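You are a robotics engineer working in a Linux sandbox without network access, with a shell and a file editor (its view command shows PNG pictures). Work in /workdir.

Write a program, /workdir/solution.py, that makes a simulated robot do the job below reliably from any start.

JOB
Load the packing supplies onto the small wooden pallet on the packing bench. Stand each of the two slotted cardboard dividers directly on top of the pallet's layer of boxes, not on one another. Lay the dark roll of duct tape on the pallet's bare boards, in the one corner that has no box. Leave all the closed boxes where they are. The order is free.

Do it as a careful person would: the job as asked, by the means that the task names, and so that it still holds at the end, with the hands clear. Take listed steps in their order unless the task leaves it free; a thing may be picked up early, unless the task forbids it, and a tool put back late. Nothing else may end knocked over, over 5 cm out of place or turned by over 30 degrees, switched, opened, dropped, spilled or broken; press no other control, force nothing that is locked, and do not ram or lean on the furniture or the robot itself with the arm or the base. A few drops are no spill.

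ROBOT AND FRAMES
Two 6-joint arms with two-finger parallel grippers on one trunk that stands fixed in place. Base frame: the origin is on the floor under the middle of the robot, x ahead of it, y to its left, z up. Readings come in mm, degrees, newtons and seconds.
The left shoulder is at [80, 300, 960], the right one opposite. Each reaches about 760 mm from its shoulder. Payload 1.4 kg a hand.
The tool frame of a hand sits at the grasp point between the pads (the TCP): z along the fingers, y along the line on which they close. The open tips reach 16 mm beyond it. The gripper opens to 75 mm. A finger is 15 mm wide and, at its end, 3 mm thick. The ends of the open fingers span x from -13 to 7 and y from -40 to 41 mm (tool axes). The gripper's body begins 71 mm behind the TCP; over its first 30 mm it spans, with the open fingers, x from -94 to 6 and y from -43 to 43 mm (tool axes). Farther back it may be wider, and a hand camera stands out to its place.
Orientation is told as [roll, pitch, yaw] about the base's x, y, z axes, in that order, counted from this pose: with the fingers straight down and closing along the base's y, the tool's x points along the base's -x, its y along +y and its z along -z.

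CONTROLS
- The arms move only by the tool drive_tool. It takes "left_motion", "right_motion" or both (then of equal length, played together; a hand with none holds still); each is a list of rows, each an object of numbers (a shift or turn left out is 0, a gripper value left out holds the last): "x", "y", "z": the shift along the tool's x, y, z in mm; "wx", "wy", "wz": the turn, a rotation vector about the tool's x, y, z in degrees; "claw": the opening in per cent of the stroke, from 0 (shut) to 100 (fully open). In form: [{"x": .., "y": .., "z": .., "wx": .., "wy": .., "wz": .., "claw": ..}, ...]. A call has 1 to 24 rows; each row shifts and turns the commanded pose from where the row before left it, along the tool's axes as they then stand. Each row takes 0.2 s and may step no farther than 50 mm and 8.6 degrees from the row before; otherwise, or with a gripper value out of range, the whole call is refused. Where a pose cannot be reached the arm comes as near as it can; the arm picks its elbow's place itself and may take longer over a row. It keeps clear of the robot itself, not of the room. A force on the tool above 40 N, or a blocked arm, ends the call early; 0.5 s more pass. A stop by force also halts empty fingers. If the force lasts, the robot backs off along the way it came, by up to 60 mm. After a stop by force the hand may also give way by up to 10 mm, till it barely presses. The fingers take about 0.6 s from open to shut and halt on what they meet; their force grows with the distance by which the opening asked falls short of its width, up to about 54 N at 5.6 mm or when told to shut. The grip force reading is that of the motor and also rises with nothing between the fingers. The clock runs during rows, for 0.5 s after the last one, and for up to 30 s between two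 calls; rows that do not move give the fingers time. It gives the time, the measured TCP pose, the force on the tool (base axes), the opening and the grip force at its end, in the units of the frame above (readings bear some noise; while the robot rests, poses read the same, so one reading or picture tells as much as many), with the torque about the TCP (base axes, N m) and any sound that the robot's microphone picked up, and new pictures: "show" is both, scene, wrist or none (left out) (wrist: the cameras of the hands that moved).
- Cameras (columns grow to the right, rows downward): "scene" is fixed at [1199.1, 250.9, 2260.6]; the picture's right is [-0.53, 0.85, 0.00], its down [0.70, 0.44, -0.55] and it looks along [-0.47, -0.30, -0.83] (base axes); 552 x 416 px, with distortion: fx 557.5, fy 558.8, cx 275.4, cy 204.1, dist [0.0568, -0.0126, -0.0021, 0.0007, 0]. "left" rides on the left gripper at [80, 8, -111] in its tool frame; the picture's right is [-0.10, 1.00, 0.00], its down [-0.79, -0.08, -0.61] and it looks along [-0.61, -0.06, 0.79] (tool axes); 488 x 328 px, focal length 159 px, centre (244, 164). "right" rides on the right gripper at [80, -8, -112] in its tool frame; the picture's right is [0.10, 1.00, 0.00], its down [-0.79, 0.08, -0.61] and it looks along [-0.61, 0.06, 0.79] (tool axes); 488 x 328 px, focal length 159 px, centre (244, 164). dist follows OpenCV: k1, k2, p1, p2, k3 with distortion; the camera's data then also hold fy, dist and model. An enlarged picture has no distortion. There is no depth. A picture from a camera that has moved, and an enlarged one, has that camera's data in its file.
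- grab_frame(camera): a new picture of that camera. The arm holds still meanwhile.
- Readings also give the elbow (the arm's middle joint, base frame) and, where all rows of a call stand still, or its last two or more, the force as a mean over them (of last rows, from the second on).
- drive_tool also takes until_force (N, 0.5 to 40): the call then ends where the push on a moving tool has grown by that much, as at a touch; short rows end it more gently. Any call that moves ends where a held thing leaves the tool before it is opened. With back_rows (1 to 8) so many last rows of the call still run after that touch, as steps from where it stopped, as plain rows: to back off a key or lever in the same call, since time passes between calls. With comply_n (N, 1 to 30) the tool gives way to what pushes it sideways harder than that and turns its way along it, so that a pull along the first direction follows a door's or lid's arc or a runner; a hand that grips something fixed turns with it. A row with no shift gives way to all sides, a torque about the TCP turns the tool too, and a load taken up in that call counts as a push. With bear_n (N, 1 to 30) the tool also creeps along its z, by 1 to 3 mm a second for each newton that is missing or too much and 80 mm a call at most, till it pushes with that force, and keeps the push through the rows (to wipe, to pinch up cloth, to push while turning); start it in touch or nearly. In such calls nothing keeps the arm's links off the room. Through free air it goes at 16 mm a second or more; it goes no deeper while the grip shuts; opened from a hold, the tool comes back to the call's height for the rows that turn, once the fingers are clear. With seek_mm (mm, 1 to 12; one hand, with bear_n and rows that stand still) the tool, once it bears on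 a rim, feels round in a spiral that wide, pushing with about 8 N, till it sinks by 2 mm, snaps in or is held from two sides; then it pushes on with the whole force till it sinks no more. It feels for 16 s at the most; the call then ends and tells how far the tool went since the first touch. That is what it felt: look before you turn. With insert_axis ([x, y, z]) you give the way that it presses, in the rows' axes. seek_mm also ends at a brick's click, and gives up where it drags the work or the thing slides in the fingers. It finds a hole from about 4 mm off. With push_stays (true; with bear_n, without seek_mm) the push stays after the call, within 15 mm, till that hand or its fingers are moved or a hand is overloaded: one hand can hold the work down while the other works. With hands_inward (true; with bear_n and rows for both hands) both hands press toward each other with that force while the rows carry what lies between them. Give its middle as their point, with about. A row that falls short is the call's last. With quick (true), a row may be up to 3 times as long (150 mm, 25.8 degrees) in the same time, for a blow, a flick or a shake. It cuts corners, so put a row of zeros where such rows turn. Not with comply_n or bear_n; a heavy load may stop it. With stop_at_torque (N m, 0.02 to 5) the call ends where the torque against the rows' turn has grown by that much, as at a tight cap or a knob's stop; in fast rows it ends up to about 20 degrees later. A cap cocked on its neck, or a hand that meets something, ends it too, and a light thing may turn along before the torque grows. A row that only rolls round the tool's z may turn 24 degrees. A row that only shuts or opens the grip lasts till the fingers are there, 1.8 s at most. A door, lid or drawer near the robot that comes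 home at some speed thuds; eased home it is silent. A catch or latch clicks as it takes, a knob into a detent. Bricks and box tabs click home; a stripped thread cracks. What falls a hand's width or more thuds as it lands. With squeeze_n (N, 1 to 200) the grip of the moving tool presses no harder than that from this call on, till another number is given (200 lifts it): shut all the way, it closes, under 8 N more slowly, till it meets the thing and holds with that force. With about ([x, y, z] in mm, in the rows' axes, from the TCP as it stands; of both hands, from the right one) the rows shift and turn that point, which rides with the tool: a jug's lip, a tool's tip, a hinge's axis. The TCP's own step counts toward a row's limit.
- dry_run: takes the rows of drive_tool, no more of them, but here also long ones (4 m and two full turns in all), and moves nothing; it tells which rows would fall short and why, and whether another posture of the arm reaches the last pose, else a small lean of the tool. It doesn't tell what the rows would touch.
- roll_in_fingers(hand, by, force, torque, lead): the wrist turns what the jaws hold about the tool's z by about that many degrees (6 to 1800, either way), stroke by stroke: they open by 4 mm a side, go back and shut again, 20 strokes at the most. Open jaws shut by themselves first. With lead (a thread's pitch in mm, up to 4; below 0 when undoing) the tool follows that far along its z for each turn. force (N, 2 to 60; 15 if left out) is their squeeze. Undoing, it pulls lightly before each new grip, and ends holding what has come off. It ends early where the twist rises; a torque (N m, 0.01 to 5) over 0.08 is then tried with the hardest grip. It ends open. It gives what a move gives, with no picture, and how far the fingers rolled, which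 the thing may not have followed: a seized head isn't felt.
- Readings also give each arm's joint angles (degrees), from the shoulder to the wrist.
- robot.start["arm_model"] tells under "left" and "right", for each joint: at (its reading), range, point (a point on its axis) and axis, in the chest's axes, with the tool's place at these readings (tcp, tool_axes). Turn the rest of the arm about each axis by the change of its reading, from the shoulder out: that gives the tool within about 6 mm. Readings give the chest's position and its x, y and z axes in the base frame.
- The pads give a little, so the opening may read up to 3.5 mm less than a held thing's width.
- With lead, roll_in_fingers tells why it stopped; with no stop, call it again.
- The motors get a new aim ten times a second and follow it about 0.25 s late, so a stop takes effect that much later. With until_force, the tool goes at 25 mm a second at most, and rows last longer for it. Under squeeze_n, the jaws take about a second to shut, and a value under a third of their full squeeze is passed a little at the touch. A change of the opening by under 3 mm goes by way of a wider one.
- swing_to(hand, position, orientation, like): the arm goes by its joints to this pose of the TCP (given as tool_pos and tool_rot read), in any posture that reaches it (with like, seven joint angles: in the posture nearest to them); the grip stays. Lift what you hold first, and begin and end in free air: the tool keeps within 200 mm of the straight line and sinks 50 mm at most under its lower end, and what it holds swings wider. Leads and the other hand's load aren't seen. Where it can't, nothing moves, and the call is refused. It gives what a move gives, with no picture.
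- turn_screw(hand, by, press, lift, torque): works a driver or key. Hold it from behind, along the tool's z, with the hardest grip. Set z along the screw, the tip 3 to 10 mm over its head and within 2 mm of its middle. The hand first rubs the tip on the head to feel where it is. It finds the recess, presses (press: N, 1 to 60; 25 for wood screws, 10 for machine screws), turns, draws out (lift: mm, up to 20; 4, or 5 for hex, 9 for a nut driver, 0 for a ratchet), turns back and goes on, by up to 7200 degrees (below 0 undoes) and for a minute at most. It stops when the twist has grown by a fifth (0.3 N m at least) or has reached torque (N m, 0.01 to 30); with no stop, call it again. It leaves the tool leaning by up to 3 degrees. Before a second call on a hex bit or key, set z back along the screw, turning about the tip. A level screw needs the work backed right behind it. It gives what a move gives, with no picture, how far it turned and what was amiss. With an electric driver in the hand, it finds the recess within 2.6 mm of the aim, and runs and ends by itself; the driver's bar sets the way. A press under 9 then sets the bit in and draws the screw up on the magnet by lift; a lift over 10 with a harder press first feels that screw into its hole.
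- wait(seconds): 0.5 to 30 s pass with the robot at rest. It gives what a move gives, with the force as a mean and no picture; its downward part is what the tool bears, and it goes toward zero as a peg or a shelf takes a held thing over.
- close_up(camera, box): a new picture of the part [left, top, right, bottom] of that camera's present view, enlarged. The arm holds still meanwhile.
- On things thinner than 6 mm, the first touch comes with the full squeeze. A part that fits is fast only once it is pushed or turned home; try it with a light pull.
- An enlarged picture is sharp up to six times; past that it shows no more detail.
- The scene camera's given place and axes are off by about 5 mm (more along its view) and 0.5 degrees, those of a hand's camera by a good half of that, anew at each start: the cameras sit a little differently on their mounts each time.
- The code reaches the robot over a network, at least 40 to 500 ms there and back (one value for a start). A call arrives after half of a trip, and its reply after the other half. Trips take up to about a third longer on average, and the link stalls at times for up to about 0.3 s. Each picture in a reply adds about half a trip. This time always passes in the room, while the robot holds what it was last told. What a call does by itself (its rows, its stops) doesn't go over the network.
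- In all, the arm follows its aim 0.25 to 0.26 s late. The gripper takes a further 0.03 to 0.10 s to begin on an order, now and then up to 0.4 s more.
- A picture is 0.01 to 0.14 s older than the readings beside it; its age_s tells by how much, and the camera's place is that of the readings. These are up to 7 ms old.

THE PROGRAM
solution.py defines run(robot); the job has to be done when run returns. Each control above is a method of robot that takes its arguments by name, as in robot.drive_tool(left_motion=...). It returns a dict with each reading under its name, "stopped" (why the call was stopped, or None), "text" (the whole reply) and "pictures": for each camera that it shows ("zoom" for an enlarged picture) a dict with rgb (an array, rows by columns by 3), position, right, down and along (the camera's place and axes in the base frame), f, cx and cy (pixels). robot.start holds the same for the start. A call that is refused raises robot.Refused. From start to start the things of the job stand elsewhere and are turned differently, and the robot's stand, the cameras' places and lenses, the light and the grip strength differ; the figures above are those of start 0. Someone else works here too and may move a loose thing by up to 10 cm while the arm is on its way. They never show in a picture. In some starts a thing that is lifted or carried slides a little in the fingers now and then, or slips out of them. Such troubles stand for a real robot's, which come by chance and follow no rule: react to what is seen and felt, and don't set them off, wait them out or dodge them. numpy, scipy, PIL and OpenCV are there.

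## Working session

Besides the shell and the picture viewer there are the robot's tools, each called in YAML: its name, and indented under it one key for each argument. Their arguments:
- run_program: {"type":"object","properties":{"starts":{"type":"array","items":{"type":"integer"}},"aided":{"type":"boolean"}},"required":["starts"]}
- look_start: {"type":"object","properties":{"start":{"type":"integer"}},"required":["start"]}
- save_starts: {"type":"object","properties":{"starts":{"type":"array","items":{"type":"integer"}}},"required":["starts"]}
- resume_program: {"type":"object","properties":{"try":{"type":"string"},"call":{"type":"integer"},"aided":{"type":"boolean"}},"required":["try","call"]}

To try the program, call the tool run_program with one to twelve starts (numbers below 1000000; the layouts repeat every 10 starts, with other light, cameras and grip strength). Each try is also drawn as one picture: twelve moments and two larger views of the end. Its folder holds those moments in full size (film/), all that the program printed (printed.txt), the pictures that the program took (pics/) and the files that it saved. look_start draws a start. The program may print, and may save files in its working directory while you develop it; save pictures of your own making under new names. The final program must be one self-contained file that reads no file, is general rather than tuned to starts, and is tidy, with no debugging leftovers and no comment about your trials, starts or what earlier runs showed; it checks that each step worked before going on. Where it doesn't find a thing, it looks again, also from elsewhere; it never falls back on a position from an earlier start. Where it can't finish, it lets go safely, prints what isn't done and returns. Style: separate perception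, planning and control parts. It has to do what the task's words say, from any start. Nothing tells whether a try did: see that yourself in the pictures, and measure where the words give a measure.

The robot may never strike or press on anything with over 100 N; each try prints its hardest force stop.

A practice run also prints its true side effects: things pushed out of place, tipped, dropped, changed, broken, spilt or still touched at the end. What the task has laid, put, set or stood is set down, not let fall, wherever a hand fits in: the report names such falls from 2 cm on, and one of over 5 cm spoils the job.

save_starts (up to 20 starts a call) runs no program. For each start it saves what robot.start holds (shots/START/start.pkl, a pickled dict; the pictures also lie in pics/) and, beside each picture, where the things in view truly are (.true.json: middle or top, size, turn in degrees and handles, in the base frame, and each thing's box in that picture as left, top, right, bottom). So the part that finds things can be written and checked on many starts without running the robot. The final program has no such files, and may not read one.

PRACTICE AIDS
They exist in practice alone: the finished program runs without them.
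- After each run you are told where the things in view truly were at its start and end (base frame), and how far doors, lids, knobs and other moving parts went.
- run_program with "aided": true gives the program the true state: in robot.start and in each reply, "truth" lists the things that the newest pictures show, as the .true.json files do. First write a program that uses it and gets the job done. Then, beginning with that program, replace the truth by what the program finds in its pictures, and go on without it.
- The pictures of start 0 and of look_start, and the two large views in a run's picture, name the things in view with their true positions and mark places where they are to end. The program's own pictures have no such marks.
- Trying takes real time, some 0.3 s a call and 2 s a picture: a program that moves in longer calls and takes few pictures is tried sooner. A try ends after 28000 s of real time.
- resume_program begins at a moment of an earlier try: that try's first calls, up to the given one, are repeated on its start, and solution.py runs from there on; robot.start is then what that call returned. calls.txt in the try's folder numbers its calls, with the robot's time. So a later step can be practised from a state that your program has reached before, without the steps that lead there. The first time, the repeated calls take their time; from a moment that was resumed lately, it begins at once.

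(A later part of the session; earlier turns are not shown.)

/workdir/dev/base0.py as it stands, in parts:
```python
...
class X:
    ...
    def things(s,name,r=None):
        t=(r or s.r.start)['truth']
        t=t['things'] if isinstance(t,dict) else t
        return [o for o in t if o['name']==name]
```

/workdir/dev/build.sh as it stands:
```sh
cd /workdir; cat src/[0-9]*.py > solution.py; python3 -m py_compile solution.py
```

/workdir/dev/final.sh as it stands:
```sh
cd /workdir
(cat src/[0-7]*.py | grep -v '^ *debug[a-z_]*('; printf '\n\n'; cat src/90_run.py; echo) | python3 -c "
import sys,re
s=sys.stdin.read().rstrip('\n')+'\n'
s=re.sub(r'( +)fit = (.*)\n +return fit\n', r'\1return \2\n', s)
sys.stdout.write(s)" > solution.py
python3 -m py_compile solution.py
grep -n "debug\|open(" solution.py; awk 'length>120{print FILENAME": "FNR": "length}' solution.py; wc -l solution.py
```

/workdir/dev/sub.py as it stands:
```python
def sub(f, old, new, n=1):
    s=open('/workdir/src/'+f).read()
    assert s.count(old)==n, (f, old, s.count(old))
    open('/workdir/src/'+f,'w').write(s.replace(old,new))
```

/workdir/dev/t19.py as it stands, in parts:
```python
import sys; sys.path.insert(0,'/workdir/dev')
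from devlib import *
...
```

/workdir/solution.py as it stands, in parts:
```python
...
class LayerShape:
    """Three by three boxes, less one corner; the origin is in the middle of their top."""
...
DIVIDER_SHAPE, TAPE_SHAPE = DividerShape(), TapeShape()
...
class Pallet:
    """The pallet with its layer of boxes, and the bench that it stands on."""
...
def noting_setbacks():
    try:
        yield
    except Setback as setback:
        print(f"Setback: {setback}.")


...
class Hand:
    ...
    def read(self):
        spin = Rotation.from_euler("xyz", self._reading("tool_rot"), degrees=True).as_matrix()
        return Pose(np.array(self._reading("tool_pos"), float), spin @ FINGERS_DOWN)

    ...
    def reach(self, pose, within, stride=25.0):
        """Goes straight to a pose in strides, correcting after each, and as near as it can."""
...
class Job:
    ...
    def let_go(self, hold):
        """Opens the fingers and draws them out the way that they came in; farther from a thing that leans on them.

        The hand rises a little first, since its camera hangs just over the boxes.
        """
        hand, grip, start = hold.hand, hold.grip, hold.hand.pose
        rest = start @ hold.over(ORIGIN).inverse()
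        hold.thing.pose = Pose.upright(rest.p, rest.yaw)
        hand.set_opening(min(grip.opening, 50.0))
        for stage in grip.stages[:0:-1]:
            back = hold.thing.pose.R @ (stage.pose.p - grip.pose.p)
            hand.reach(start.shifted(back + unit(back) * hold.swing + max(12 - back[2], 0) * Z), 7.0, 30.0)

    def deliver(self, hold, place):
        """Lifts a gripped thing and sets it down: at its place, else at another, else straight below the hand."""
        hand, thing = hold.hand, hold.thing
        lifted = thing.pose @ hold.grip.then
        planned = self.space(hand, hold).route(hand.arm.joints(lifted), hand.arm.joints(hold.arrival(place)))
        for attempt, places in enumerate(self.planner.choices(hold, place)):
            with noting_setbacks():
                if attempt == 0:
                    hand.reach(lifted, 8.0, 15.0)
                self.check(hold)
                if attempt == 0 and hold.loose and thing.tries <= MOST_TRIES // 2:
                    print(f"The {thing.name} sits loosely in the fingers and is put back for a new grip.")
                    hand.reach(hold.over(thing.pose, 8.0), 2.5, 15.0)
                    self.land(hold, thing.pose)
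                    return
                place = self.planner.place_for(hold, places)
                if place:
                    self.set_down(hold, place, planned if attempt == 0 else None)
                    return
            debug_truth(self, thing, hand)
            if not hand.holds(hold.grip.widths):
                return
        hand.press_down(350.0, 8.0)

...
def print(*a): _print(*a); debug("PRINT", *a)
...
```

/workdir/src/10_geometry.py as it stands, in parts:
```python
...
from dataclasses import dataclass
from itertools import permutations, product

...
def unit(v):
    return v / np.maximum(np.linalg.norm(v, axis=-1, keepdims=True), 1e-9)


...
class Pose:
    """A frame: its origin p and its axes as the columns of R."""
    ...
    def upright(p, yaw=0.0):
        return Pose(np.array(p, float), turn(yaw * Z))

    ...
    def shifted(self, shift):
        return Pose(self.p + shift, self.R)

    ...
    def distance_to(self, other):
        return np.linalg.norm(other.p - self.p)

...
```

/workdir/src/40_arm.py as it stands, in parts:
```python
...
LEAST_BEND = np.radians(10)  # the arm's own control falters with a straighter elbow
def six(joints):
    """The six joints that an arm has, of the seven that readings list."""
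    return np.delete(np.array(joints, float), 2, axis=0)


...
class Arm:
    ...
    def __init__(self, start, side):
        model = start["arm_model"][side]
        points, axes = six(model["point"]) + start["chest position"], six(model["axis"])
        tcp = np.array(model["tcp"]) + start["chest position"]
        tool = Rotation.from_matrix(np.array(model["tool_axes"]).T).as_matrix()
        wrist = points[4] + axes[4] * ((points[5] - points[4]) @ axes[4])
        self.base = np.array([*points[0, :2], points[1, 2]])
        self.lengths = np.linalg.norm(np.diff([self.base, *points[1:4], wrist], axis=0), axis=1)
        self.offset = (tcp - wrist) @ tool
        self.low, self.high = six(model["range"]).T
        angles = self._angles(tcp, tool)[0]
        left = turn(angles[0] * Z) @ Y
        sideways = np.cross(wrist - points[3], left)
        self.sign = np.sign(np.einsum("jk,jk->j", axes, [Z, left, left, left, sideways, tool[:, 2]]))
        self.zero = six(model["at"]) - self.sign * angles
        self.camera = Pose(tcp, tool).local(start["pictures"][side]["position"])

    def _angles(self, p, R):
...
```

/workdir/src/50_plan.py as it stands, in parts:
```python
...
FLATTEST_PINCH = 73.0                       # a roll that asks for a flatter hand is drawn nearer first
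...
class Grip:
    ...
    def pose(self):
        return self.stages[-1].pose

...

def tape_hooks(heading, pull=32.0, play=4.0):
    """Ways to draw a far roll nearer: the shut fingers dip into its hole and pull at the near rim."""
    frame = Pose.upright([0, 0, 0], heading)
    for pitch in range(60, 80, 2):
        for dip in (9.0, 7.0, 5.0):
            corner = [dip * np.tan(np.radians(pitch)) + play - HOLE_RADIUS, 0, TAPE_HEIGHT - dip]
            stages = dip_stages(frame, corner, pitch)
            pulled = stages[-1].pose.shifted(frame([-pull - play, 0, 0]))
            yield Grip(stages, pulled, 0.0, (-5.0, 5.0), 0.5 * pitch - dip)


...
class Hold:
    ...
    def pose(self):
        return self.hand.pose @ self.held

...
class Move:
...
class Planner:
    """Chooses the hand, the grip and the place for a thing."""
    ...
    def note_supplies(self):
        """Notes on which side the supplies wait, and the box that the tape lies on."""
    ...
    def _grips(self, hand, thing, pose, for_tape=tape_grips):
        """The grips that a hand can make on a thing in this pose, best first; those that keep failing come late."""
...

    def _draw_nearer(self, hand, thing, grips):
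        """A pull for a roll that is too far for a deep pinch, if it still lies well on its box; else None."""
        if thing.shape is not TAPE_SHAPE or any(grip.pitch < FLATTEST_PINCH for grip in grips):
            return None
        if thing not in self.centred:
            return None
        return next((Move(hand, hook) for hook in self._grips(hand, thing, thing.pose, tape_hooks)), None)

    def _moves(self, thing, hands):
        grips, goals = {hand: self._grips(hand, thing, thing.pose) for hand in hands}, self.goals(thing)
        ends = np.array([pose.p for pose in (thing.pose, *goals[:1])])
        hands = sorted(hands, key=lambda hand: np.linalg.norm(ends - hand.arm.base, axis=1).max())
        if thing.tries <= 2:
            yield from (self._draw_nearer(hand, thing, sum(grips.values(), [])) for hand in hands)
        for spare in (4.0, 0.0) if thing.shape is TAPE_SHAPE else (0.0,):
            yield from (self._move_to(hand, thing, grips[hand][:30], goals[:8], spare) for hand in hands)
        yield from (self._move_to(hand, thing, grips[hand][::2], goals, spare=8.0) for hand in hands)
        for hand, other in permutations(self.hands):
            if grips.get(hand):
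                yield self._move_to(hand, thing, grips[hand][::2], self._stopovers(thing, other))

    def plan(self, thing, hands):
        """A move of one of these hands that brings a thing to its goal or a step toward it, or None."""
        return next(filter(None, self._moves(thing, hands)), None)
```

```bash
cd /workdir && cat > /tmp/ed.py <<'EOF'
import sys; sys.path.insert(0,'/workdir/dev')
from sub import sub
sub('70_job.py','''            hand.reach(start.shifted(back + unit(back) * hold.swing + max(12 - back[2], 0) * Z), 7.0, 30.0)
''','''            with noting_setbacks():
                hand.reach(start.shifted(back + unit(back) * hold.swing + max(12 - back[2], 0) * Z), 7.0, 30.0)
''')
sub('40_arm.py','''        self.zero = six(model["at"]) - self.sign * angles
''','''        self.zero = six(model["at"]) - self.sign * angles
        self.low[2] = max(self.low[2], self.zero[2] + np.degrees(LEAST_BEND) - 1)
''')
s=open('/workdir/src/50_plan.py').read()
a=s.index('    def _draw_nearer'); b=s.index('    def _moves')
print(s[a:b])
sub('50_plan.py',s[a:b],'''    def _draw_nearer(self, hand, thing, grips):
        """For a roll in the middle of its box that is too far for a deep pinch: as short a pull as helps. Else None."""
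        if thing.shape is not TAPE_SHAPE or thing not in self.centred or any(map(pinch_deep, grips)):
            return None
        toward = unit((hand.arm.base - thing.pose.p) * [1, 1, 0])
        pull = next((pull for pull in (18.0, 25.0)
                     if pinch_deep(self._grips(hand, thing, thing.pose.shifted((pull - 8) * toward)))), 32.0)
        hooks = self._grips(hand, thing, thing.pose, partial(tape_hooks, pull=pull))
        return Move(hand, hooks[0]) if hooks else None

''')
sub('50_plan.py','self._draw_nearer(hand, thing, sum(grips.values(), []))','self._draw_nearer(hand, thing, grips.values())')
sub('50_plan.py','def tape_hooks(heading, pull=32.0, play=4.0):','''def pinch_deep(grips):
    """Whether the best of these grips on a roll is steep enough to dip well into it."""
    return bool(grips) and grips[0].pitch < FLATTEST_PINCH


def tape_hooks(heading, pull, play=4.0):''')
sub('10_geometry.py','from itertools import','from functools import partial\nfrom itertools import')
EOF
python3 /tmp/ed.py && sh dev/final.sh && cat > /tmp/t.py <<'EOF'
import pickle,sys,time,numpy as np
sys.path.insert(0,'/workdir')
import solution as S
class R:
    Refused=Exception
    start=pickle.load(open('/workdir/shots/117/start.pkl','rb'))
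for tx,ty,px,py in [(743,231,610,-250),(748,276,610,-250),(730,151,610,-300),(735,130,610,-300),(760,200,660,-300),(766,200,660,-300),(772,200,660,-300),(778,200,660,-300),(785,200,660,-300),(795,200,660,-300),(790,135,660,-300),(766,135,660,-300),(766,280,660,-250)]:
    j=S.Job(R()); 
    j.pallet=S.Pallet(S.LayerShape((-1,1)),S.Pose.upright([px,py,1070])); j.planner=S.Planner(j.hands,j.pallet,j.things)
    for t,p in zip(j.things,([px+5,py-138,1070],[px+60,py+112,1070],[tx,ty,970])): t.pose,t.seen=S.Pose.upright(p),True
    j.planner.note_supplies(); j.things[2].tries=1
    t0=time.time(); m=j.planner.plan(j.things[2],j.hands)
    print(tx,ty, m and (m.hand.side, round(m.grip.pitch), 'hook %.0f'%(m.grip.then.distance_to(m.grip.pose)-4) if m.place is None else 'pinch'), '%.1fs'%(time.time()-t0), j.hands[0].arm.low, j.hands[0].arm.zero.round(1), j.hands[0].arm.sign, j.hands[1].arm.sign) if tx==743 else print(tx,ty, m and (m.hand.side, round(m.grip.pitch), 'hook %.0f'%(m.grip.then.distance_to(m.grip.pose)-4) if m.place is None else 'pinch'), '%.1fs'%(time.time()-t0))
EOF
python3 /tmp/t.py
```

```text
    def _draw_nearer(self, hand, thing, grips):
        """A pull for a roll that is too far for a deep pinch, if it still lies well on its box; else None."""
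        if thing.shape is not TAPE_SHAPE or any(grip.pitch < FLATTEST_PINCH for grip in grips):
            return None
        if thing not in self.centred:
            return None
        return next((Move(hand, hook) for hook in self._grips(hand, thing, thing.pose, tape_hooks)), None)


1715 solution.py
743 231 ('left', 68, 'pinch') 0.1s [-148.          -88.           22.77952144  -88.            2.
 -118.        ] [  0.   -0.   13.8 -13.8  90.    0. ] [ 1.  1.  1.  1. -1.  1.] [-1.  1.  1.  1.  1. -1.]
748 276 ('left', 70, 'pinch') 0.1s
730 151 ('left', 68, 'pinch') 0.1s
735 130 ('left', 72, 'pinch') 0.1s
760 200 ('left', 68, 'hook 18') 0.2s
766 200 ('left', 70, 'hook 25') 0.2s
772 200 ('left', 72, 'hook 25') 0.2s
778 200 ('left', 74, 'hook 32') 0.2s
785 200 ('left', 74, 'hook 32') 0.2s
795 200 ('left', 76, 'hook 32') 0.1s
790 135 ('left', 78, 'hook 32') 0.1s
766 135 ('left', 74, 'hook 32') 0.2s
766 280 ('left', 68, 'hook 18') 0.2s
```

```bash
cd /workdir && sh dev/build.sh && python3 -c "import solution"
```

```text
(no output)
```

run_program:
  starts: [205,215,225,235,245,176,177,178]
  aided: false

```text
start 205: the program ran to its end; ended at 431 s after 365 calls; force stops 0; side effects: none; picture: runs/040_start205/film.png
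truly, at the start (base frame, mm): small cardboard divider middle [570.0, 180.0, 1085.0], turned -90.0 degrees; pallet stack top [660.0, -300.0, 1070.0], turned -90.0 degrees; small cardboard divider middle [570.0, 179.0, 935.0], turned -90.0 degrees; duct tape middle [776.0, 200.0, 994.0], turned -90.0 degrees; free pallet corner top [525.0, -100.0, 960.0], turned -90.0 degrees; cardboard box middle [526.0, -300.0, 1015.0], turned -90.0 degrees; cardboard box middle [526.0, -498.0, 1015.0], turned -90.0 degrees; small wooden pallet middle [660.0, -300.0, 910.0], turned -90.0 degrees; cardboard box middle [660.0, -300.0, 1015.0], turned -91.0 degrees; cardboard box middle [780.0, 180.0, 915.0], turned -90.0 degrees; cardboard box middle [660.0, -498.0, 1015.0], turned -90.0 degrees; cardboard box middle [660.0, -102.0, 1015.0], turned -90.0 degrees
truly, at the end (base frame, mm): small cardboard divider middle [665.0, -438.0, 1145.0], turned -90.0 degrees; small cardboard divider middle [729.0, -187.0, 1145.0], turned -74.0 degrees; duct tape middle [528.0, -97.0, 984.0], turned -135.0 degrees; free pallet corner top [525.0, -100.0, 960.0], turned -90.0 degrees; cardboard box middle [526.0, -498.0, 1015.0], turned -90.0 degrees
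truly, parts that move: right case flap turns from 0 (shut) to 165 (open) degrees: 125 at the start, 125 to 125 on the way, 125 at the end
Setback: the left hand was stopped: stopped in row 2 (left hand): the held thing left the tool; the commanded pose is now the measured one.
Done: both dividers stand on the boxes and the tape lies in the free corner.

start 215: the program ran to its end; ended at 397 s after 327 calls; force stops 0; side effects: none; picture: runs/040_start215/film.png
truly, at the start (base frame, mm): small cardboard divider middle [570.0, 180.0, 1085.0], turned -90.0 degrees; pallet stack top [660.0, -300.0, 1070.0], turned -90.0 degrees; small cardboard divider middle [570.0, 179.0, 935.0], turned -90.0 degrees; duct tape middle [776.0, 200.0, 994.0], turned -90.0 degrees; free pallet corner top [525.0, -100.0, 960.0], turned -90.0 degrees; cardboard box middle [526.0, -300.0, 1015.0], turned -90.0 degrees; cardboard box middle [526.0, -498.0, 1015.0], turned -90.0 degrees; small wooden pallet middle [660.0, -300.0, 910.0], turned -90.0 degrees; cardboard box middle [660.0, -300.0, 1015.0], turned -91.0 degrees; cardboard box middle [780.0, 180.0, 915.0], turned -90.0 degrees; cardboard box middle [660.0, -498.0, 1015.0], turned -90.0 degrees; cardboard box middle [660.0, -102.0, 1015.0], turned -90.0 degrees
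truly, at the end (base frame, mm): small cardboard divider middle [664.0, -436.0, 1145.0], turned -90.0 degrees; small cardboard divider middle [727.0, -188.0, 1145.0], turned -74.0 degrees; duct tape middle [524.0, -93.0, 984.0], turned -123.0 degrees; free pallet corner top [525.0, -100.0, 960.0], turned -90.0 degrees; cardboard box middle [526.0, -498.0, 1015.0], turned -90.0 degrees; cardboard box middle [526.0, -300.0, 1015.0], turned -90.0 degrees
truly, parts that move: right case flap turns from 0 (shut) to 165 (open) degrees: 125 at the start, 125 to 125 on the way, 125 at the end
Done: both dividers stand on the boxes and the tape lies in the free corner.

start 225: the program ran to its end; ended at 500 s after 353 calls; force stops 0; side effects: none; picture: runs/040_start225/film.png
truly, at the start (base frame, mm): small cardboard divider middle [570.0, 180.0, 1085.0], turned -90.0 degrees; pallet stack top [660.0, -300.0, 1070.0], turned -90.0 degrees; small cardboard divider middle [570.0, 179.0, 935.0], turned -90.0 degrees; duct tape middle [776.0, 200.0, 994.0], turned -90.0 degrees; free pallet corner top [525.0, -100.0, 960.0], turned -90.0 degrees; cardboard box middle [526.0, -300.0, 1015.0], turned -90.0 degrees; cardboard box middle [526.0, -498.0, 1015.0], turned -90.0 degrees; small wooden pallet middle [660.0, -300.0, 910.0], turned -90.0 degrees; cardboard box middle [660.0, -300.0, 1015.0], turned -91.0 degrees; cardboard box middle [780.0, 180.0, 915.0], turned -90.0 degrees; cardboard box middle [660.0, -498.0, 1015.0], turned -90.0 degrees; cardboard box middle [660.0, -102.0, 1015.0], turned -90.0 degrees
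truly, at the end (base frame, mm): small cardboard divider middle [666.0, -439.0, 1145.0], turned -90.0 degrees; small cardboard divider middle [723.0, -186.0, 1145.0], turned -75.0 degrees; duct tape middle [527.0, -97.0, 984.0], turned -119.0 degrees; free pallet corner top [525.0, -100.0, 960.0], turned -90.0 degrees; cardboard box middle [526.0, -498.0, 1015.0], turned -90.0 degrees; cardboard box middle [526.0, -300.0, 1015.0], turned -90.0 degrees
truly, parts that move: right case flap turns from 0 (shut) to 165 (open) degrees: 125 at the start, 125 to 125 on the way, 125 at the end
Setback: the divider doesn't show where it was.
Setback: the left hand was stopped: stopped in row 1 (left hand): the held thing left the tool; the commanded pose is now the measured one.
Done: both dividers stand on the boxes and the tape lies in the free corner.

start 235: the program ran to its end; ended at 430 s after 329 calls; force stops 0; side effects: none; picture: runs/040_start235/film.png
truly, at the start (base frame, mm): small cardboard divider middle [570.0, 180.0, 1085.0], turned -90.0 degrees; pallet stack top [660.0, -300.0, 1070.0], turned -90.0 degrees; small cardboard divider middle [570.0, 179.0, 935.0], turned -90.0 degrees; duct tape middle [776.0, 200.0, 994.0], turned -90.0 degrees; free pallet corner top [525.0, -100.0, 960.0], turned -90.0 degrees; cardboard box middle [526.0, -300.0, 1015.0], turned -90.0 degrees; cardboard box middle [526.0, -498.0, 1015.0], turned -90.0 degrees; small wooden pallet middle [660.0, -300.0, 910.0], turned -90.0 degrees; cardboard box middle [660.0, -300.0, 1015.0], turned -91.0 degrees; cardboard box middle [780.0, 180.0, 915.0], turned -90.0 degrees; cardboard box middle [660.0, -498.0, 1015.0], turned -90.0 degrees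; cardboard box middle [660.0, -102.0, 1015.0], turned -90.0 degrees
truly, at the end (base frame, mm): small cardboard divider middle [664.0, -439.0, 1145.0], turned -90.0 degrees; small cardboard divider middle [719.0, -193.0, 1145.0], turned -75.0 degrees; duct tape middle [527.0, -99.0, 984.0], turned -130.0 degrees; cardboard box middle [526.0, -498.0, 1015.0], turned -90.0 degrees; cardboard box middle [526.0, -300.0, 1015.0], turned -90.0 degrees
truly, parts that move: right case flap turns from 0 (shut) to 165 (open) degrees: 125 at the start, 125 to 125 on the way, 125 at the end
Done: both dividers stand on the boxes and the tape lies in the free corner.

start 245: the program ran to its end; ended at 474 s after 342 calls; force stops 0; side effects: none; picture: runs/040_start245/film.png
truly, at the start (base frame, mm): small cardboard divider middle [570.0, 180.0, 1085.0], turned -90.0 degrees; pallet stack top [660.0, -300.0, 1070.0], turned -90.0 degrees; small cardboard divider middle [570.0, 179.0, 935.0], turned -90.0 degrees; duct tape middle [776.0, 200.0, 994.0], turned -90.0 degrees; free pallet corner top [525.0, -100.0, 960.0], turned -90.0 degrees; cardboard box middle [526.0, -300.0, 1015.0], turned -90.0 degrees; cardboard box middle [526.0, -498.0, 1015.0], turned -90.0 degrees; small wooden pallet middle [660.0, -300.0, 910.0], turned -90.0 degrees; cardboard box middle [660.0, -300.0, 1015.0], turned -91.0 degrees; cardboard box middle [780.0, 180.0, 915.0], turned -90.0 degrees; cardboard box middle [660.0, -498.0, 1015.0], turned -90.0 degrees; cardboard box middle [660.0, -102.0, 1015.0], turned -90.0 degrees
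truly, at the end (base frame, mm): small cardboard divider middle [668.0, -436.0, 1145.0], turned -90.0 degrees; small cardboard divider middle [725.0, -187.0, 1145.0], turned -75.0 degrees; duct tape middle [778.0, 207.0, 994.0], turned -109.0 degrees; cardboard box middle [526.0, -498.0, 1015.0], turned -90.0 degrees; cardboard box middle [526.0, -300.0, 1015.0], turned -90.0 degrees
truly, parts that move: right case flap turns from 0 (shut) to 165 (open) degrees: 125 at the start, 125 to 125 on the way, 125 at the end
Setback: the left hand was stopped: stopped in row 1 (left hand): the held thing left the tool; the commanded pose is now the measured one.
Setback: the tape doesn't show where it was.
Setback: the tape doesn't show where it was.
Setback: the tape doesn't show where it was.
Setback: the tape doesn't show where it was.
Setback: the tape doesn't show where it was.
Not done: tape not in its place.

start 176: the program ran to its end; ended at 312 s after 227 calls; force stops 0; side effects: none; picture: runs/040_start176/film.png
truly, at the start (base frame, mm): small cardboard divider middle [520.0, 230.0, 1085.0], turned -90.0 degrees; pallet stack top [610.0, -250.0, 1070.0], turned -90.0 degrees; small cardboard divider middle [520.0, 229.0, 935.0], turned -90.0 degrees; duct tape middle [722.0, 276.0, 994.0], turned -94.0 degrees; free pallet corner top [475.0, -50.0, 960.0], turned -90.0 degrees; cardboard box middle [476.0, -448.0, 1015.0], turned -90.0 degrees; cardboard box middle [476.0, -250.0, 1015.0], turned -90.0 degrees; cardboard box middle [610.0, -448.0, 1015.0], turned -90.0 degrees; cardboard box middle [610.0, -250.0, 1015.0], turned -91.0 degrees; small wooden pallet middle [610.0, -250.0, 910.0], turned -90.0 degrees; cardboard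 box middle [730.0, 230.0, 915.0], turned -90.0 degrees
truly, at the end (base frame, mm): small cardboard divider middle [615.0, -392.0, 1145.0], turned -91.0 degrees; small cardboard divider middle [671.0, -141.0, 1145.0], turned -76.0 degrees; duct tape middle [474.0, -47.0, 984.0], turned -127.0 degrees; free pallet corner top [475.0, -50.0, 960.0], turned -90.0 degrees; cardboard box middle [476.0, -448.0, 1015.0], turned -90.0 degrees; cardboard box middle [476.0, -250.0, 1015.0], turned -90.0 degrees; cardboard box middle [610.0, -448.0, 1015.0], turned -90.0 degrees
truly, parts that move: right case flap turns from 0 (shut) to 165 (open) degrees: 125 at the start, 125 to 125 on the way, 125 at the end
Done: both dividers stand on the boxes and the tape lies in the free corner.

start 177: the program ran to its end; ended at 474 s after 286 calls; force stops 0; side effects: none; picture: runs/040_start177/film.png
truly, at the start (base frame, mm): small cardboard divider middle [520.0, 230.0, 1085.0], turned -90.0 degrees; pallet stack top [610.0, -250.0, 1070.0], turned -90.0 degrees; small cardboard divider middle [520.0, 229.0, 935.0], turned -90.0 degrees; duct tape middle [716.0, 182.0, 994.0], turned -91.0 degrees; free pallet corner top [475.0, -50.0, 960.0], turned -90.0 degrees; cardboard box middle [476.0, -448.0, 1015.0], turned -90.0 degrees; cardboard box middle [476.0, -250.0, 1015.0], turned -90.0 degrees; cardboard box middle [610.0, -448.0, 1015.0], turned -90.0 degrees; cardboard box middle [610.0, -250.0, 1015.0], turned -91.0 degrees; small wooden pallet middle [610.0, -250.0, 910.0], turned -90.0 degrees; cardboard box middle [730.0, 230.0, 915.0], turned -90.0 degrees
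truly, at the end (base frame, mm): small cardboard divider middle [614.0, -389.0, 1145.0], turned -90.0 degrees; small cardboard divider middle [675.0, -139.0, 1145.0], turned -75.0 degrees; duct tape middle [472.0, -46.0, 984.0], turned 63.0 degrees; free pallet corner top [475.0, -50.0, 960.0], turned -90.0 degrees; cardboard box middle [476.0, -448.0, 1015.0], turned -90.0 degrees; cardboard box middle [476.0, -250.0, 1015.0], turned -90.0 degrees; cardboard box middle [610.0, -448.0, 1015.0], turned -90.0 degrees
truly, parts that move: right case flap turns from 0 (shut) to 165 (open) degrees: 125 at the start, 125 to 125 on the way, 125 at the end
Setback: the left hand was stopped: stopped in row 8 (left hand): the held thing left the tool; the commanded pose is now the measured one.
Done: both dividers stand on the boxes and the tape lies in the free corner.

start 178: the program ran to its end; ended at 325 s after 223 calls; force stops 0; side effects: none; picture: runs/040_start178/film.png
truly, at the start (base frame, mm): small cardboard divider middle [470.0, 180.0, 1085.0], turned -90.0 degrees; pallet stack top [560.0, -300.0, 1070.0], turned -90.0 degrees; small cardboard divider middle [470.0, 179.0, 935.0], turned -90.0 degrees; duct tape middle [682.0, 201.0, 994.0], turned -6.0 degrees; free pallet corner top [425.0, -100.0, 960.0], turned -90.0 degrees; cardboard box middle [426.0, -498.0, 1015.0], turned -90.0 degrees; cardboard box middle [426.0, -300.0, 1015.0], turned -90.0 degrees; cardboard box middle [560.0, -498.0, 1015.0], turned -90.0 degrees; cardboard box middle [560.0, -300.0, 1015.0], turned -91.0 degrees; small wooden pallet middle [560.0, -300.0, 910.0], turned -90.0 degrees; cardboard box middle [680.0, 180.0, 915.0], turned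 -90.0 degrees
truly, at the end (base frame, mm): small cardboard divider middle [566.0, -438.0, 1145.0], turned -90.0 degrees; small cardboard divider middle [626.0, -186.0, 1145.0], turned -75.0 degrees; duct tape middle [427.0, -98.0, 984.0], turned -38.0 degrees; cardboard box middle [426.0, -498.0, 1015.0], turned -90.0 degrees; cardboard box middle [426.0, -300.0, 1015.0], turned -90.0 degrees; cardboard box middle [560.0, -498.0, 1015.0], turned -90.0 degrees; cardboard box middle [560.0, -300.0, 1015.0], turned -91.0 degrees
truly, parts that move: right case flap turns from 0 (shut) to 165 (open) degrees: 125 at the start, 125 to 125 on the way, 125 at the end
Done: both dividers stand on the boxes and the tape lies in the free corner.
```

```bash
cd /workdir && ls runs | tail -12 && ls runs/040_start245 && grep -n "plan tape\|sight\|learn\|measure\|PRINT\|survey" runs/040_start245/debug.txt | tail -80
```

```text
039_start174
039_start175
039_start185
039_start195
040_start176
040_start177
040_start178
040_start205
040_start215
040_start225
040_start235
040_start245
calls.txt
debug.txt
film
film.png
fit000.jpg
fit001.jpg
fit002.jpg
fit003.jpg
fit004.jpg
fit005.jpg
fit006.jpg
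fit007.jpg
fit008.jpg
fit009.jpg
fit010.jpg
fit011.jpg
fit012.jpg
fit013.jpg
fit014.jpg
fit015.jpg
fit016.jpg
fit017.jpg
fit018.jpg
fit019.jpg
fit020.jpg
fit021.jpg
fit022.jpg
fit023.jpg
fit024.jpg
fit025.jpg
fit026.jpg
fit027.jpg
fit028.jpg
fit029.jpg
fit030.jpg
fit031.jpg
fit032.jpg
fit033.jpg
fit034.jpg
fit035.jpg
fit036.jpg
fit037.jpg
fit038.jpg
fit039.jpg
fit040.jpg
fit041.jpg
fit042.jpg
fit043.jpg
fit044.jpg
fit045.jpg
fit046.jpg
fit047.jpg
fit048.jpg
fit049.jpg
fit050.jpg
fit051.jpg
fit052.jpg
fit053.jpg
fit054.jpg
fit055.jpg
fit056.jpg
fit057.jpg
fit058.jpg
fit059.jpg
fit060.jpg
fit061.jpg
fit062.jpg
fit063.jpg
fit064.jpg
fit065.jpg
fit066.jpg
fit067.jpg
fit068.jpg
fit069.jpg
fit070.jpg
fit071.jpg
fit072.jpg
fit073.jpg
fit074.jpg
fit075.jpg
fit076.jpg
fit077.jpg
fit078.jpg
fit079.jpg
fit080.jpg
fit081.jpg
fit082.jpg
fit083.jpg
fit084.jpg
moves.txt
pics
printed.txt
solution.py
129:246 learn left [-0.1  0.1  0.1  0.9  0.5 -1.4] 0.18 [ 0.6  1.8  0.1  2.  -0.6 -0.7]
134:266 measure 43 divider <[ 666.7 -438.  1065.1] yaw 0.6 tilt 0.3 s 0.90 n 49> moved [-0.2 -0.2 -0.2]
135:266 measure 44 divider <[ 727.6 -186.3 1068.3] yaw 14.8 tilt 0.3 s 0.86 n 60> moved [0.3 0.2 0.3]
136:266 measure 45 tape <[773.5 200.5 966.1] yaw -0.2 tilt 0.2 s 0.90 n 77> moved [32.8 -3.8 -3.1]
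137:266 survey divider True [ 666.7 -438.  1065.1] 1; divider True [ 727.6 -186.3 1068.3] 15; tape True [773.5 200.5 966.1] -0;
138:266 plan tape [773.5 200.5 966.1] left [-19.2   2.6  50.6] pitch 72.00 None None
141:277 sight 46 tape <[767.8 200.1 962.5] yaw -0.3 tilt 0.2 s 0.95 n 65> moved [-5.7 -0.4 -3.6] tcp in thing [-86.2   9.5 148.9]
142:277 learn left [0.  0.4 0.1 6.7 0.2 4.2] 1.70 [ 0.7  2.  -0.5  2.6 -0.6 -0.8]
143:277 plan tape [767.5 201.3 962.4] left [-23.7   3.2  51.5] pitch 68.00 None None
146:281 sight 47 tape <[768.9 204.8 963.8] yaw 0.3 tilt 0.3 s 0.94 n 69> moved [1.5 3.5 1.4] tcp in thing [-96.6   9.2 146.7]
147:281 learn left [ 0.1  0.2 -0.5 -0.8 -2.9 -1. ] 0.23 [ 0.5  2.  -0.5  2.8 -0.8 -0.6]
148:287 sight 48 tape <[765.2 202.8 960.8] yaw 0.0 tilt 0.5 s 0.97 n 31> moved [-2.3  1.2 -1.6] tcp in thing [-42.6   3.1  83.2]
149:287 learn left [ 0.  -0.5 -0.2  1.6 -1.1  1.2] 0.22 [ 0.5  2.1 -0.5  2.3 -0.9 -0.5]
150:291 sight 49 tape <[767.8 202.5 962.5] yaw -0.1 tilt 0.1 s 0.93 n 31> moved [ 0.9  0.7 -0. ] tcp in thing [-23.    1.6  67.9]
151:291 learn left [-0.1  0.1 -0.  -0.7 -0.5  0.1] 0.10 [ 0.4  2.1 -0.5  2.4 -0.9 -0.6]
152:294 sight 50 tape <[765.7 201.2 963.1] yaw -0.2 tilt 0.2 s 0.93 n 30> moved [-1.5 -0.6  0.7] tcp in thing [-20.1   4.7  50.9]
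153:294 learn left [ 0.  -0.2  0.1  1.3  0.5 -0.7] 0.20 [ 0.5  2.2 -0.5  2.1 -0.9 -0.6]
158:313 measure 51 divider <[ 666.7 -438.  1065. ] yaw 0.6 tilt 0.3 s 0.90 n 49> moved [-0. -0. -0.]
159:313 measure 52 divider <[ 727.5 -186.3 1068.3] yaw 14.8 tilt 0.2 s 0.86 n 60> moved [-0. -0.  0.]
160:313 measure 53 tape <[772.2 200.8 966.1] yaw -0.5 tilt 0.3 s 0.89 n 80> moved [24.8 -3.4  2.1]
161:313 survey divider True [ 666.7 -438.  1065. ] 1; divider True [ 727.5 -186.3 1068.3] 15; tape True [772.2 200.8 966.1] -0;
162:313 plan tape [772.2 200.8 966.1] left [ -7.8 -44.3  49.9] pitch 78.00 [525.  -93.2 958.6] -30.10
165:325 sight 54 tape <[765.3 198.2 963. ] yaw -0.4 tilt 0.1 s 0.95 n 51> moved [-6.9 -2.7 -3.1] tcp in thing [-72.2 -23.8 151.9]
166:325 learn left [ 0.   0.4 -0.   8.   2.7  3.6] 1.77 [ 0.8  2.4 -1.1  2.7 -0.9 -0.7]
167:325 plan tape [765.6 201.7 962.7] left [ -8.2 -44.2  49.1] pitch 76.00 [525.  -93.2 958.6] -30.10
170:328 sight 55 tape <[766.9 201.4 964.2] yaw -0.1 tilt 0.3 s 0.88 n 62> moved [ 1.4 -0.4  1.5] tcp in thing [-81.3 -23.4 139.2]
171:328 learn left [ 0.2  0.3 -0.  -0.7 -0.  -1.2] 0.12 [ 0.8  2.4 -1.   3.  -0.9 -0.5]
172:334 sight 56 tape <[763.2 202.9 960.1] yaw 0.1 tilt 0.3 s 0.98 n 24> moved [-2.5  1.1 -2.5] tcp in thing [-23.9 -40.4  85.4]
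173:334 learn left [-0.2 -0.2 -0.2  2.1 -0.8  2.6] 0.45 [ 0.8  2.4 -1.2  2.9 -1.  -0.6]
174:338 sight 57 tape <[763.2 202.3 961.4] yaw 0.2 tilt 0.2 s 0.95 n 30> moved [-0.6  0.2 -0.5] tcp in thing [ -7.7 -43.9  67.9]
175:338 learn left [ 0.1  0.1 -0.2  0.5 -0.3  0.4] 0.20 [ 0.8  2.4 -1.3  3.1 -1.1 -0.5]
176:342 sight 58 tape <[764.3 205.6 964.3] yaw 0.6 tilt 0.9 s 0.84 n 30> moved [1.3 3.5 2.7] tcp in thing [ -9.2 -46.9  45.8]
177:342 learn left [-0.   0.9 -0.5 -0.9 -3.4 -2.6] 0.48 [ 0.6  2.4 -1.3  3.9 -1.3 -0.7]
178:345 sight 59 tape <[761.3 203.  959.5] yaw 0.2 tilt 0.3 s 0.91 n 30> moved [-0.4  0.4 -1.3] tcp in thing [ -8.1 -45.9  49.7]
179:345 learn left [ 0.  -0.3 -0.   0.2 -0.4  1.3] 0.10 [ 0.5  2.4 -1.3  3.7 -1.3 -0.6]
182:353 PRINT Setback: the left hand was stopped: stopped in row 1 (left hand): the held thing left the tool; the commanded pose is now the measured one.
185:366 measure 60 divider <[ 666.7 -438.1 1065. ] yaw 0.6 tilt 0.3 s 0.90 n 49> moved [-0. -0. -0.]
186:366 measure 61 divider <[ 727.6 -186.3 1068.3] yaw 14.8 tilt 0.3 s 0.86 n 60> moved [0.1 0.  0. ]
187:366 measure 62 tape <[779.2 206.9 966. ] yaw 0.6 tilt 0.1 s 0.87 n 74> moved [28.7  3.4 -9.7]
188:366 survey divider True [ 666.7 -438.1 1065. ] 1; divider True [ 727.6 -186.3 1068.3] 15; tape True [779.2 206.9 966. ] 1;
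189:366 plan tape [779.2 206.9 966. ] left [ -8.  -44.3  50.7] pitch 80.00 [525.  -93.2 958.6] -30.10
192:377 sight 63 tape <[773.4 202.5 995.8] yaw 0.5 tilt 2.3 s 0.64 n 19> moved [-5.8 -4.4 29.8] tcp in thing [-71.5 -21.6 123.7]
193:377 measure 64 tape <[779.4 207.1 966.1] yaw 0.6 tilt 0.1 s 0.85 n 79> moved [0.2 0.2 0.2]
194:377 learn left [  0.3   2.4   0.1  11.1   3.6 -26.8] 2.29 [ 0.9  4.1 -0.6  3.8 -1.3 -0.6]
195:377 plan tape [772.1 207.7 968.1] left [ -8.4 -44.2  49.9] pitch 78.00 [525.  -93.2 958.6] -30.10
198:382 sight 65 tape <[ 822.6  210.6 1077.2] yaw 0.6 tilt 14.7 s 0.42 n 33> moved [ 50.5   2.9 109. ] tcp in thing [-116.5  -28.2   66.8]
199:382 PRINT Setback: the tape doesn't show where it was.
202:391 measure 66 divider <[ 666.7 -438.  1065. ] yaw 0.6 tilt 0.3 s 0.90 n 49> moved [0. 0. 0.]
203:391 measure 67 divider <[ 727.6 -186.3 1068.3] yaw 14.8 tilt 0.2 s 0.86 n 60> moved [-0.  0. -0.]
204:391 measure 68 tape <[779.6 207.  966.3] yaw 0.9 tilt 0.1 s 0.87 n 79> moved [ 7.4 -0.7 -1.8]
205:391 survey divider True [ 666.7 -438.  1065. ] 1; divider True [ 727.6 -186.3 1068.3] 15; tape True [779.6 207.  966.3] 1;
206:391 plan tape [779.6 207.  966.3] left [ -8.2 -44.3  50.7] pitch 80.00 [525.  -93.2 958.6] -30.10
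209:402 sight 69 tape <[ 832.2  210.5 1076.6] yaw 0.6 tilt 15.1 s 0.39 n 33> moved [ 52.7   3.5 110.3] tcp in thing [-117.2  -27.6   71.3]
210:402 PRINT Setback: the tape doesn't show where it was.
213:411 measure 70 divider <[ 666.9 -437.9 1065.2] yaw 0.6 tilt 0.3 s 0.90 n 49> moved [0.2 0.1 0.1]
214:411 measure 71 divider <[ 727.6 -186.3 1068.4] yaw 14.8 tilt 0.2 s 0.86 n 60> moved [0. 0. 0.]
215:411 measure 72 tape <[779.5 207.  966.3] yaw 0.9 tilt 0.1 s 0.87 n 79> moved [-0. -0.  0.]
216:411 survey divider True [ 666.9 -437.9 1065.2] 1; divider True [ 727.6 -186.3 1068.4] 15; tape True [779.5 207.  966.3] 1;
217:411 plan tape [779.5 207.  966.3] left [ 4.8 44.8 50.7] pitch 80.00 [525.  -93.2 958.6] -10.10
220:422 sight 73 tape <[768.4 209.6 978. ] yaw -0.5 tilt 4.7 s 0.44 n 17> moved [-11.1   2.6  11.6] tcp in thing [-61.5  53.7 132.6]
221:422 PRINT Setback: the tape doesn't show where it was.
224:431 measure 74 divider <[ 666.7 -438.  1065. ] yaw 0.6 tilt 0.3 s 0.90 n 49> moved [-0.2 -0.1 -0.1]
225:431 measure 75 divider <[ 727.6 -186.3 1068.3] yaw 14.8 tilt 0.3 s 0.86 n 60> moved [-0.1 -0.  -0.1]
226:431 measure 76 tape <[779.5 207.  966.3] yaw 0.9 tilt 0.1 s 0.88 n 79> moved [-0.  -0.  -0.1]
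227:431 survey divider True [ 666.7 -438.  1065. ] 1; divider True [ 727.6 -186.3 1068.3] 15; tape True [779.5 207.  966.3] 1;
228:431 plan tape [779.5 207.  966.3] left [ 4.8 44.8 50.7] pitch 80.00 [525.  -93.2 958.6] -10.10
231:442 sight 77 tape <[ 811.5  225.1 1011.8] yaw 3.4 tilt 6.7 s 0.45 n 33> moved [32.1 18.1 45.6] tcp in thing [-89.4  31.8 112.5]
232:442 PRINT Setback: the tape doesn't show where it was.
235:450 measure 78 divider <[ 666.8 -437.9 1065.2] yaw 0.6 tilt 0.3 s 0.90 n 49> moved [0.1 0.1 0.1]
236:450 measure 79 divider <[ 727.6 -186.3 1068.3] yaw 14.8 tilt 0.2 s 0.86 n 60> moved [-0.  0.  0.]
237:450 measure 80 tape <[779.6 207.  966.4] yaw 0.9 tilt 0.1 s 0.87 n 79> moved [0.1 0.  0.1]
238:450 survey divider True [ 666.8 -437.9 1065.2] 1; divider True [ 727.6 -186.3 1068.3] 15; tape True [779.6 207.  966.4] 1;
239:450 plan tape [779.6 207.  966.4] left [ -8.2 -44.3  50.7] pitch 80.00 [525.  -93.2 958.6] -30.10
242:462 sight 81 tape <[ 831.8  189.7 1073.1] yaw -0.9 tilt 14.4 s 0.43 n 33> moved [ 52.2 -17.3 106.7] tcp in thing [-120.3   -7.    70.9]
243:462 PRINT Setback: the tape doesn't show where it was.
246:471 measure 82 divider <[ 666.7 -437.9 1065.1] yaw 0.6 tilt 0.3 s 0.90 n 49> moved [-0.1 -0.1 -0.1]
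247:471 measure 83 divider <[ 727.5 -186.3 1068.3] yaw 14.8 tilt 0.2 s 0.86 n 60> moved [-0. -0. -0.]
248:471 measure 84 tape <[779.5 207.  966.4] yaw 0.9 tilt 0.1 s 0.88 n 79> moved [-0.  -0.  -0.1]
249:471 survey divider True [ 666.7 -437.9 1065.1] 1; divider True [ 727.5 -186.3 1068.3] 15; tape True [779.5 207.  966.4] 1;
250:471 PRINT Not done: tape not in its place.
```

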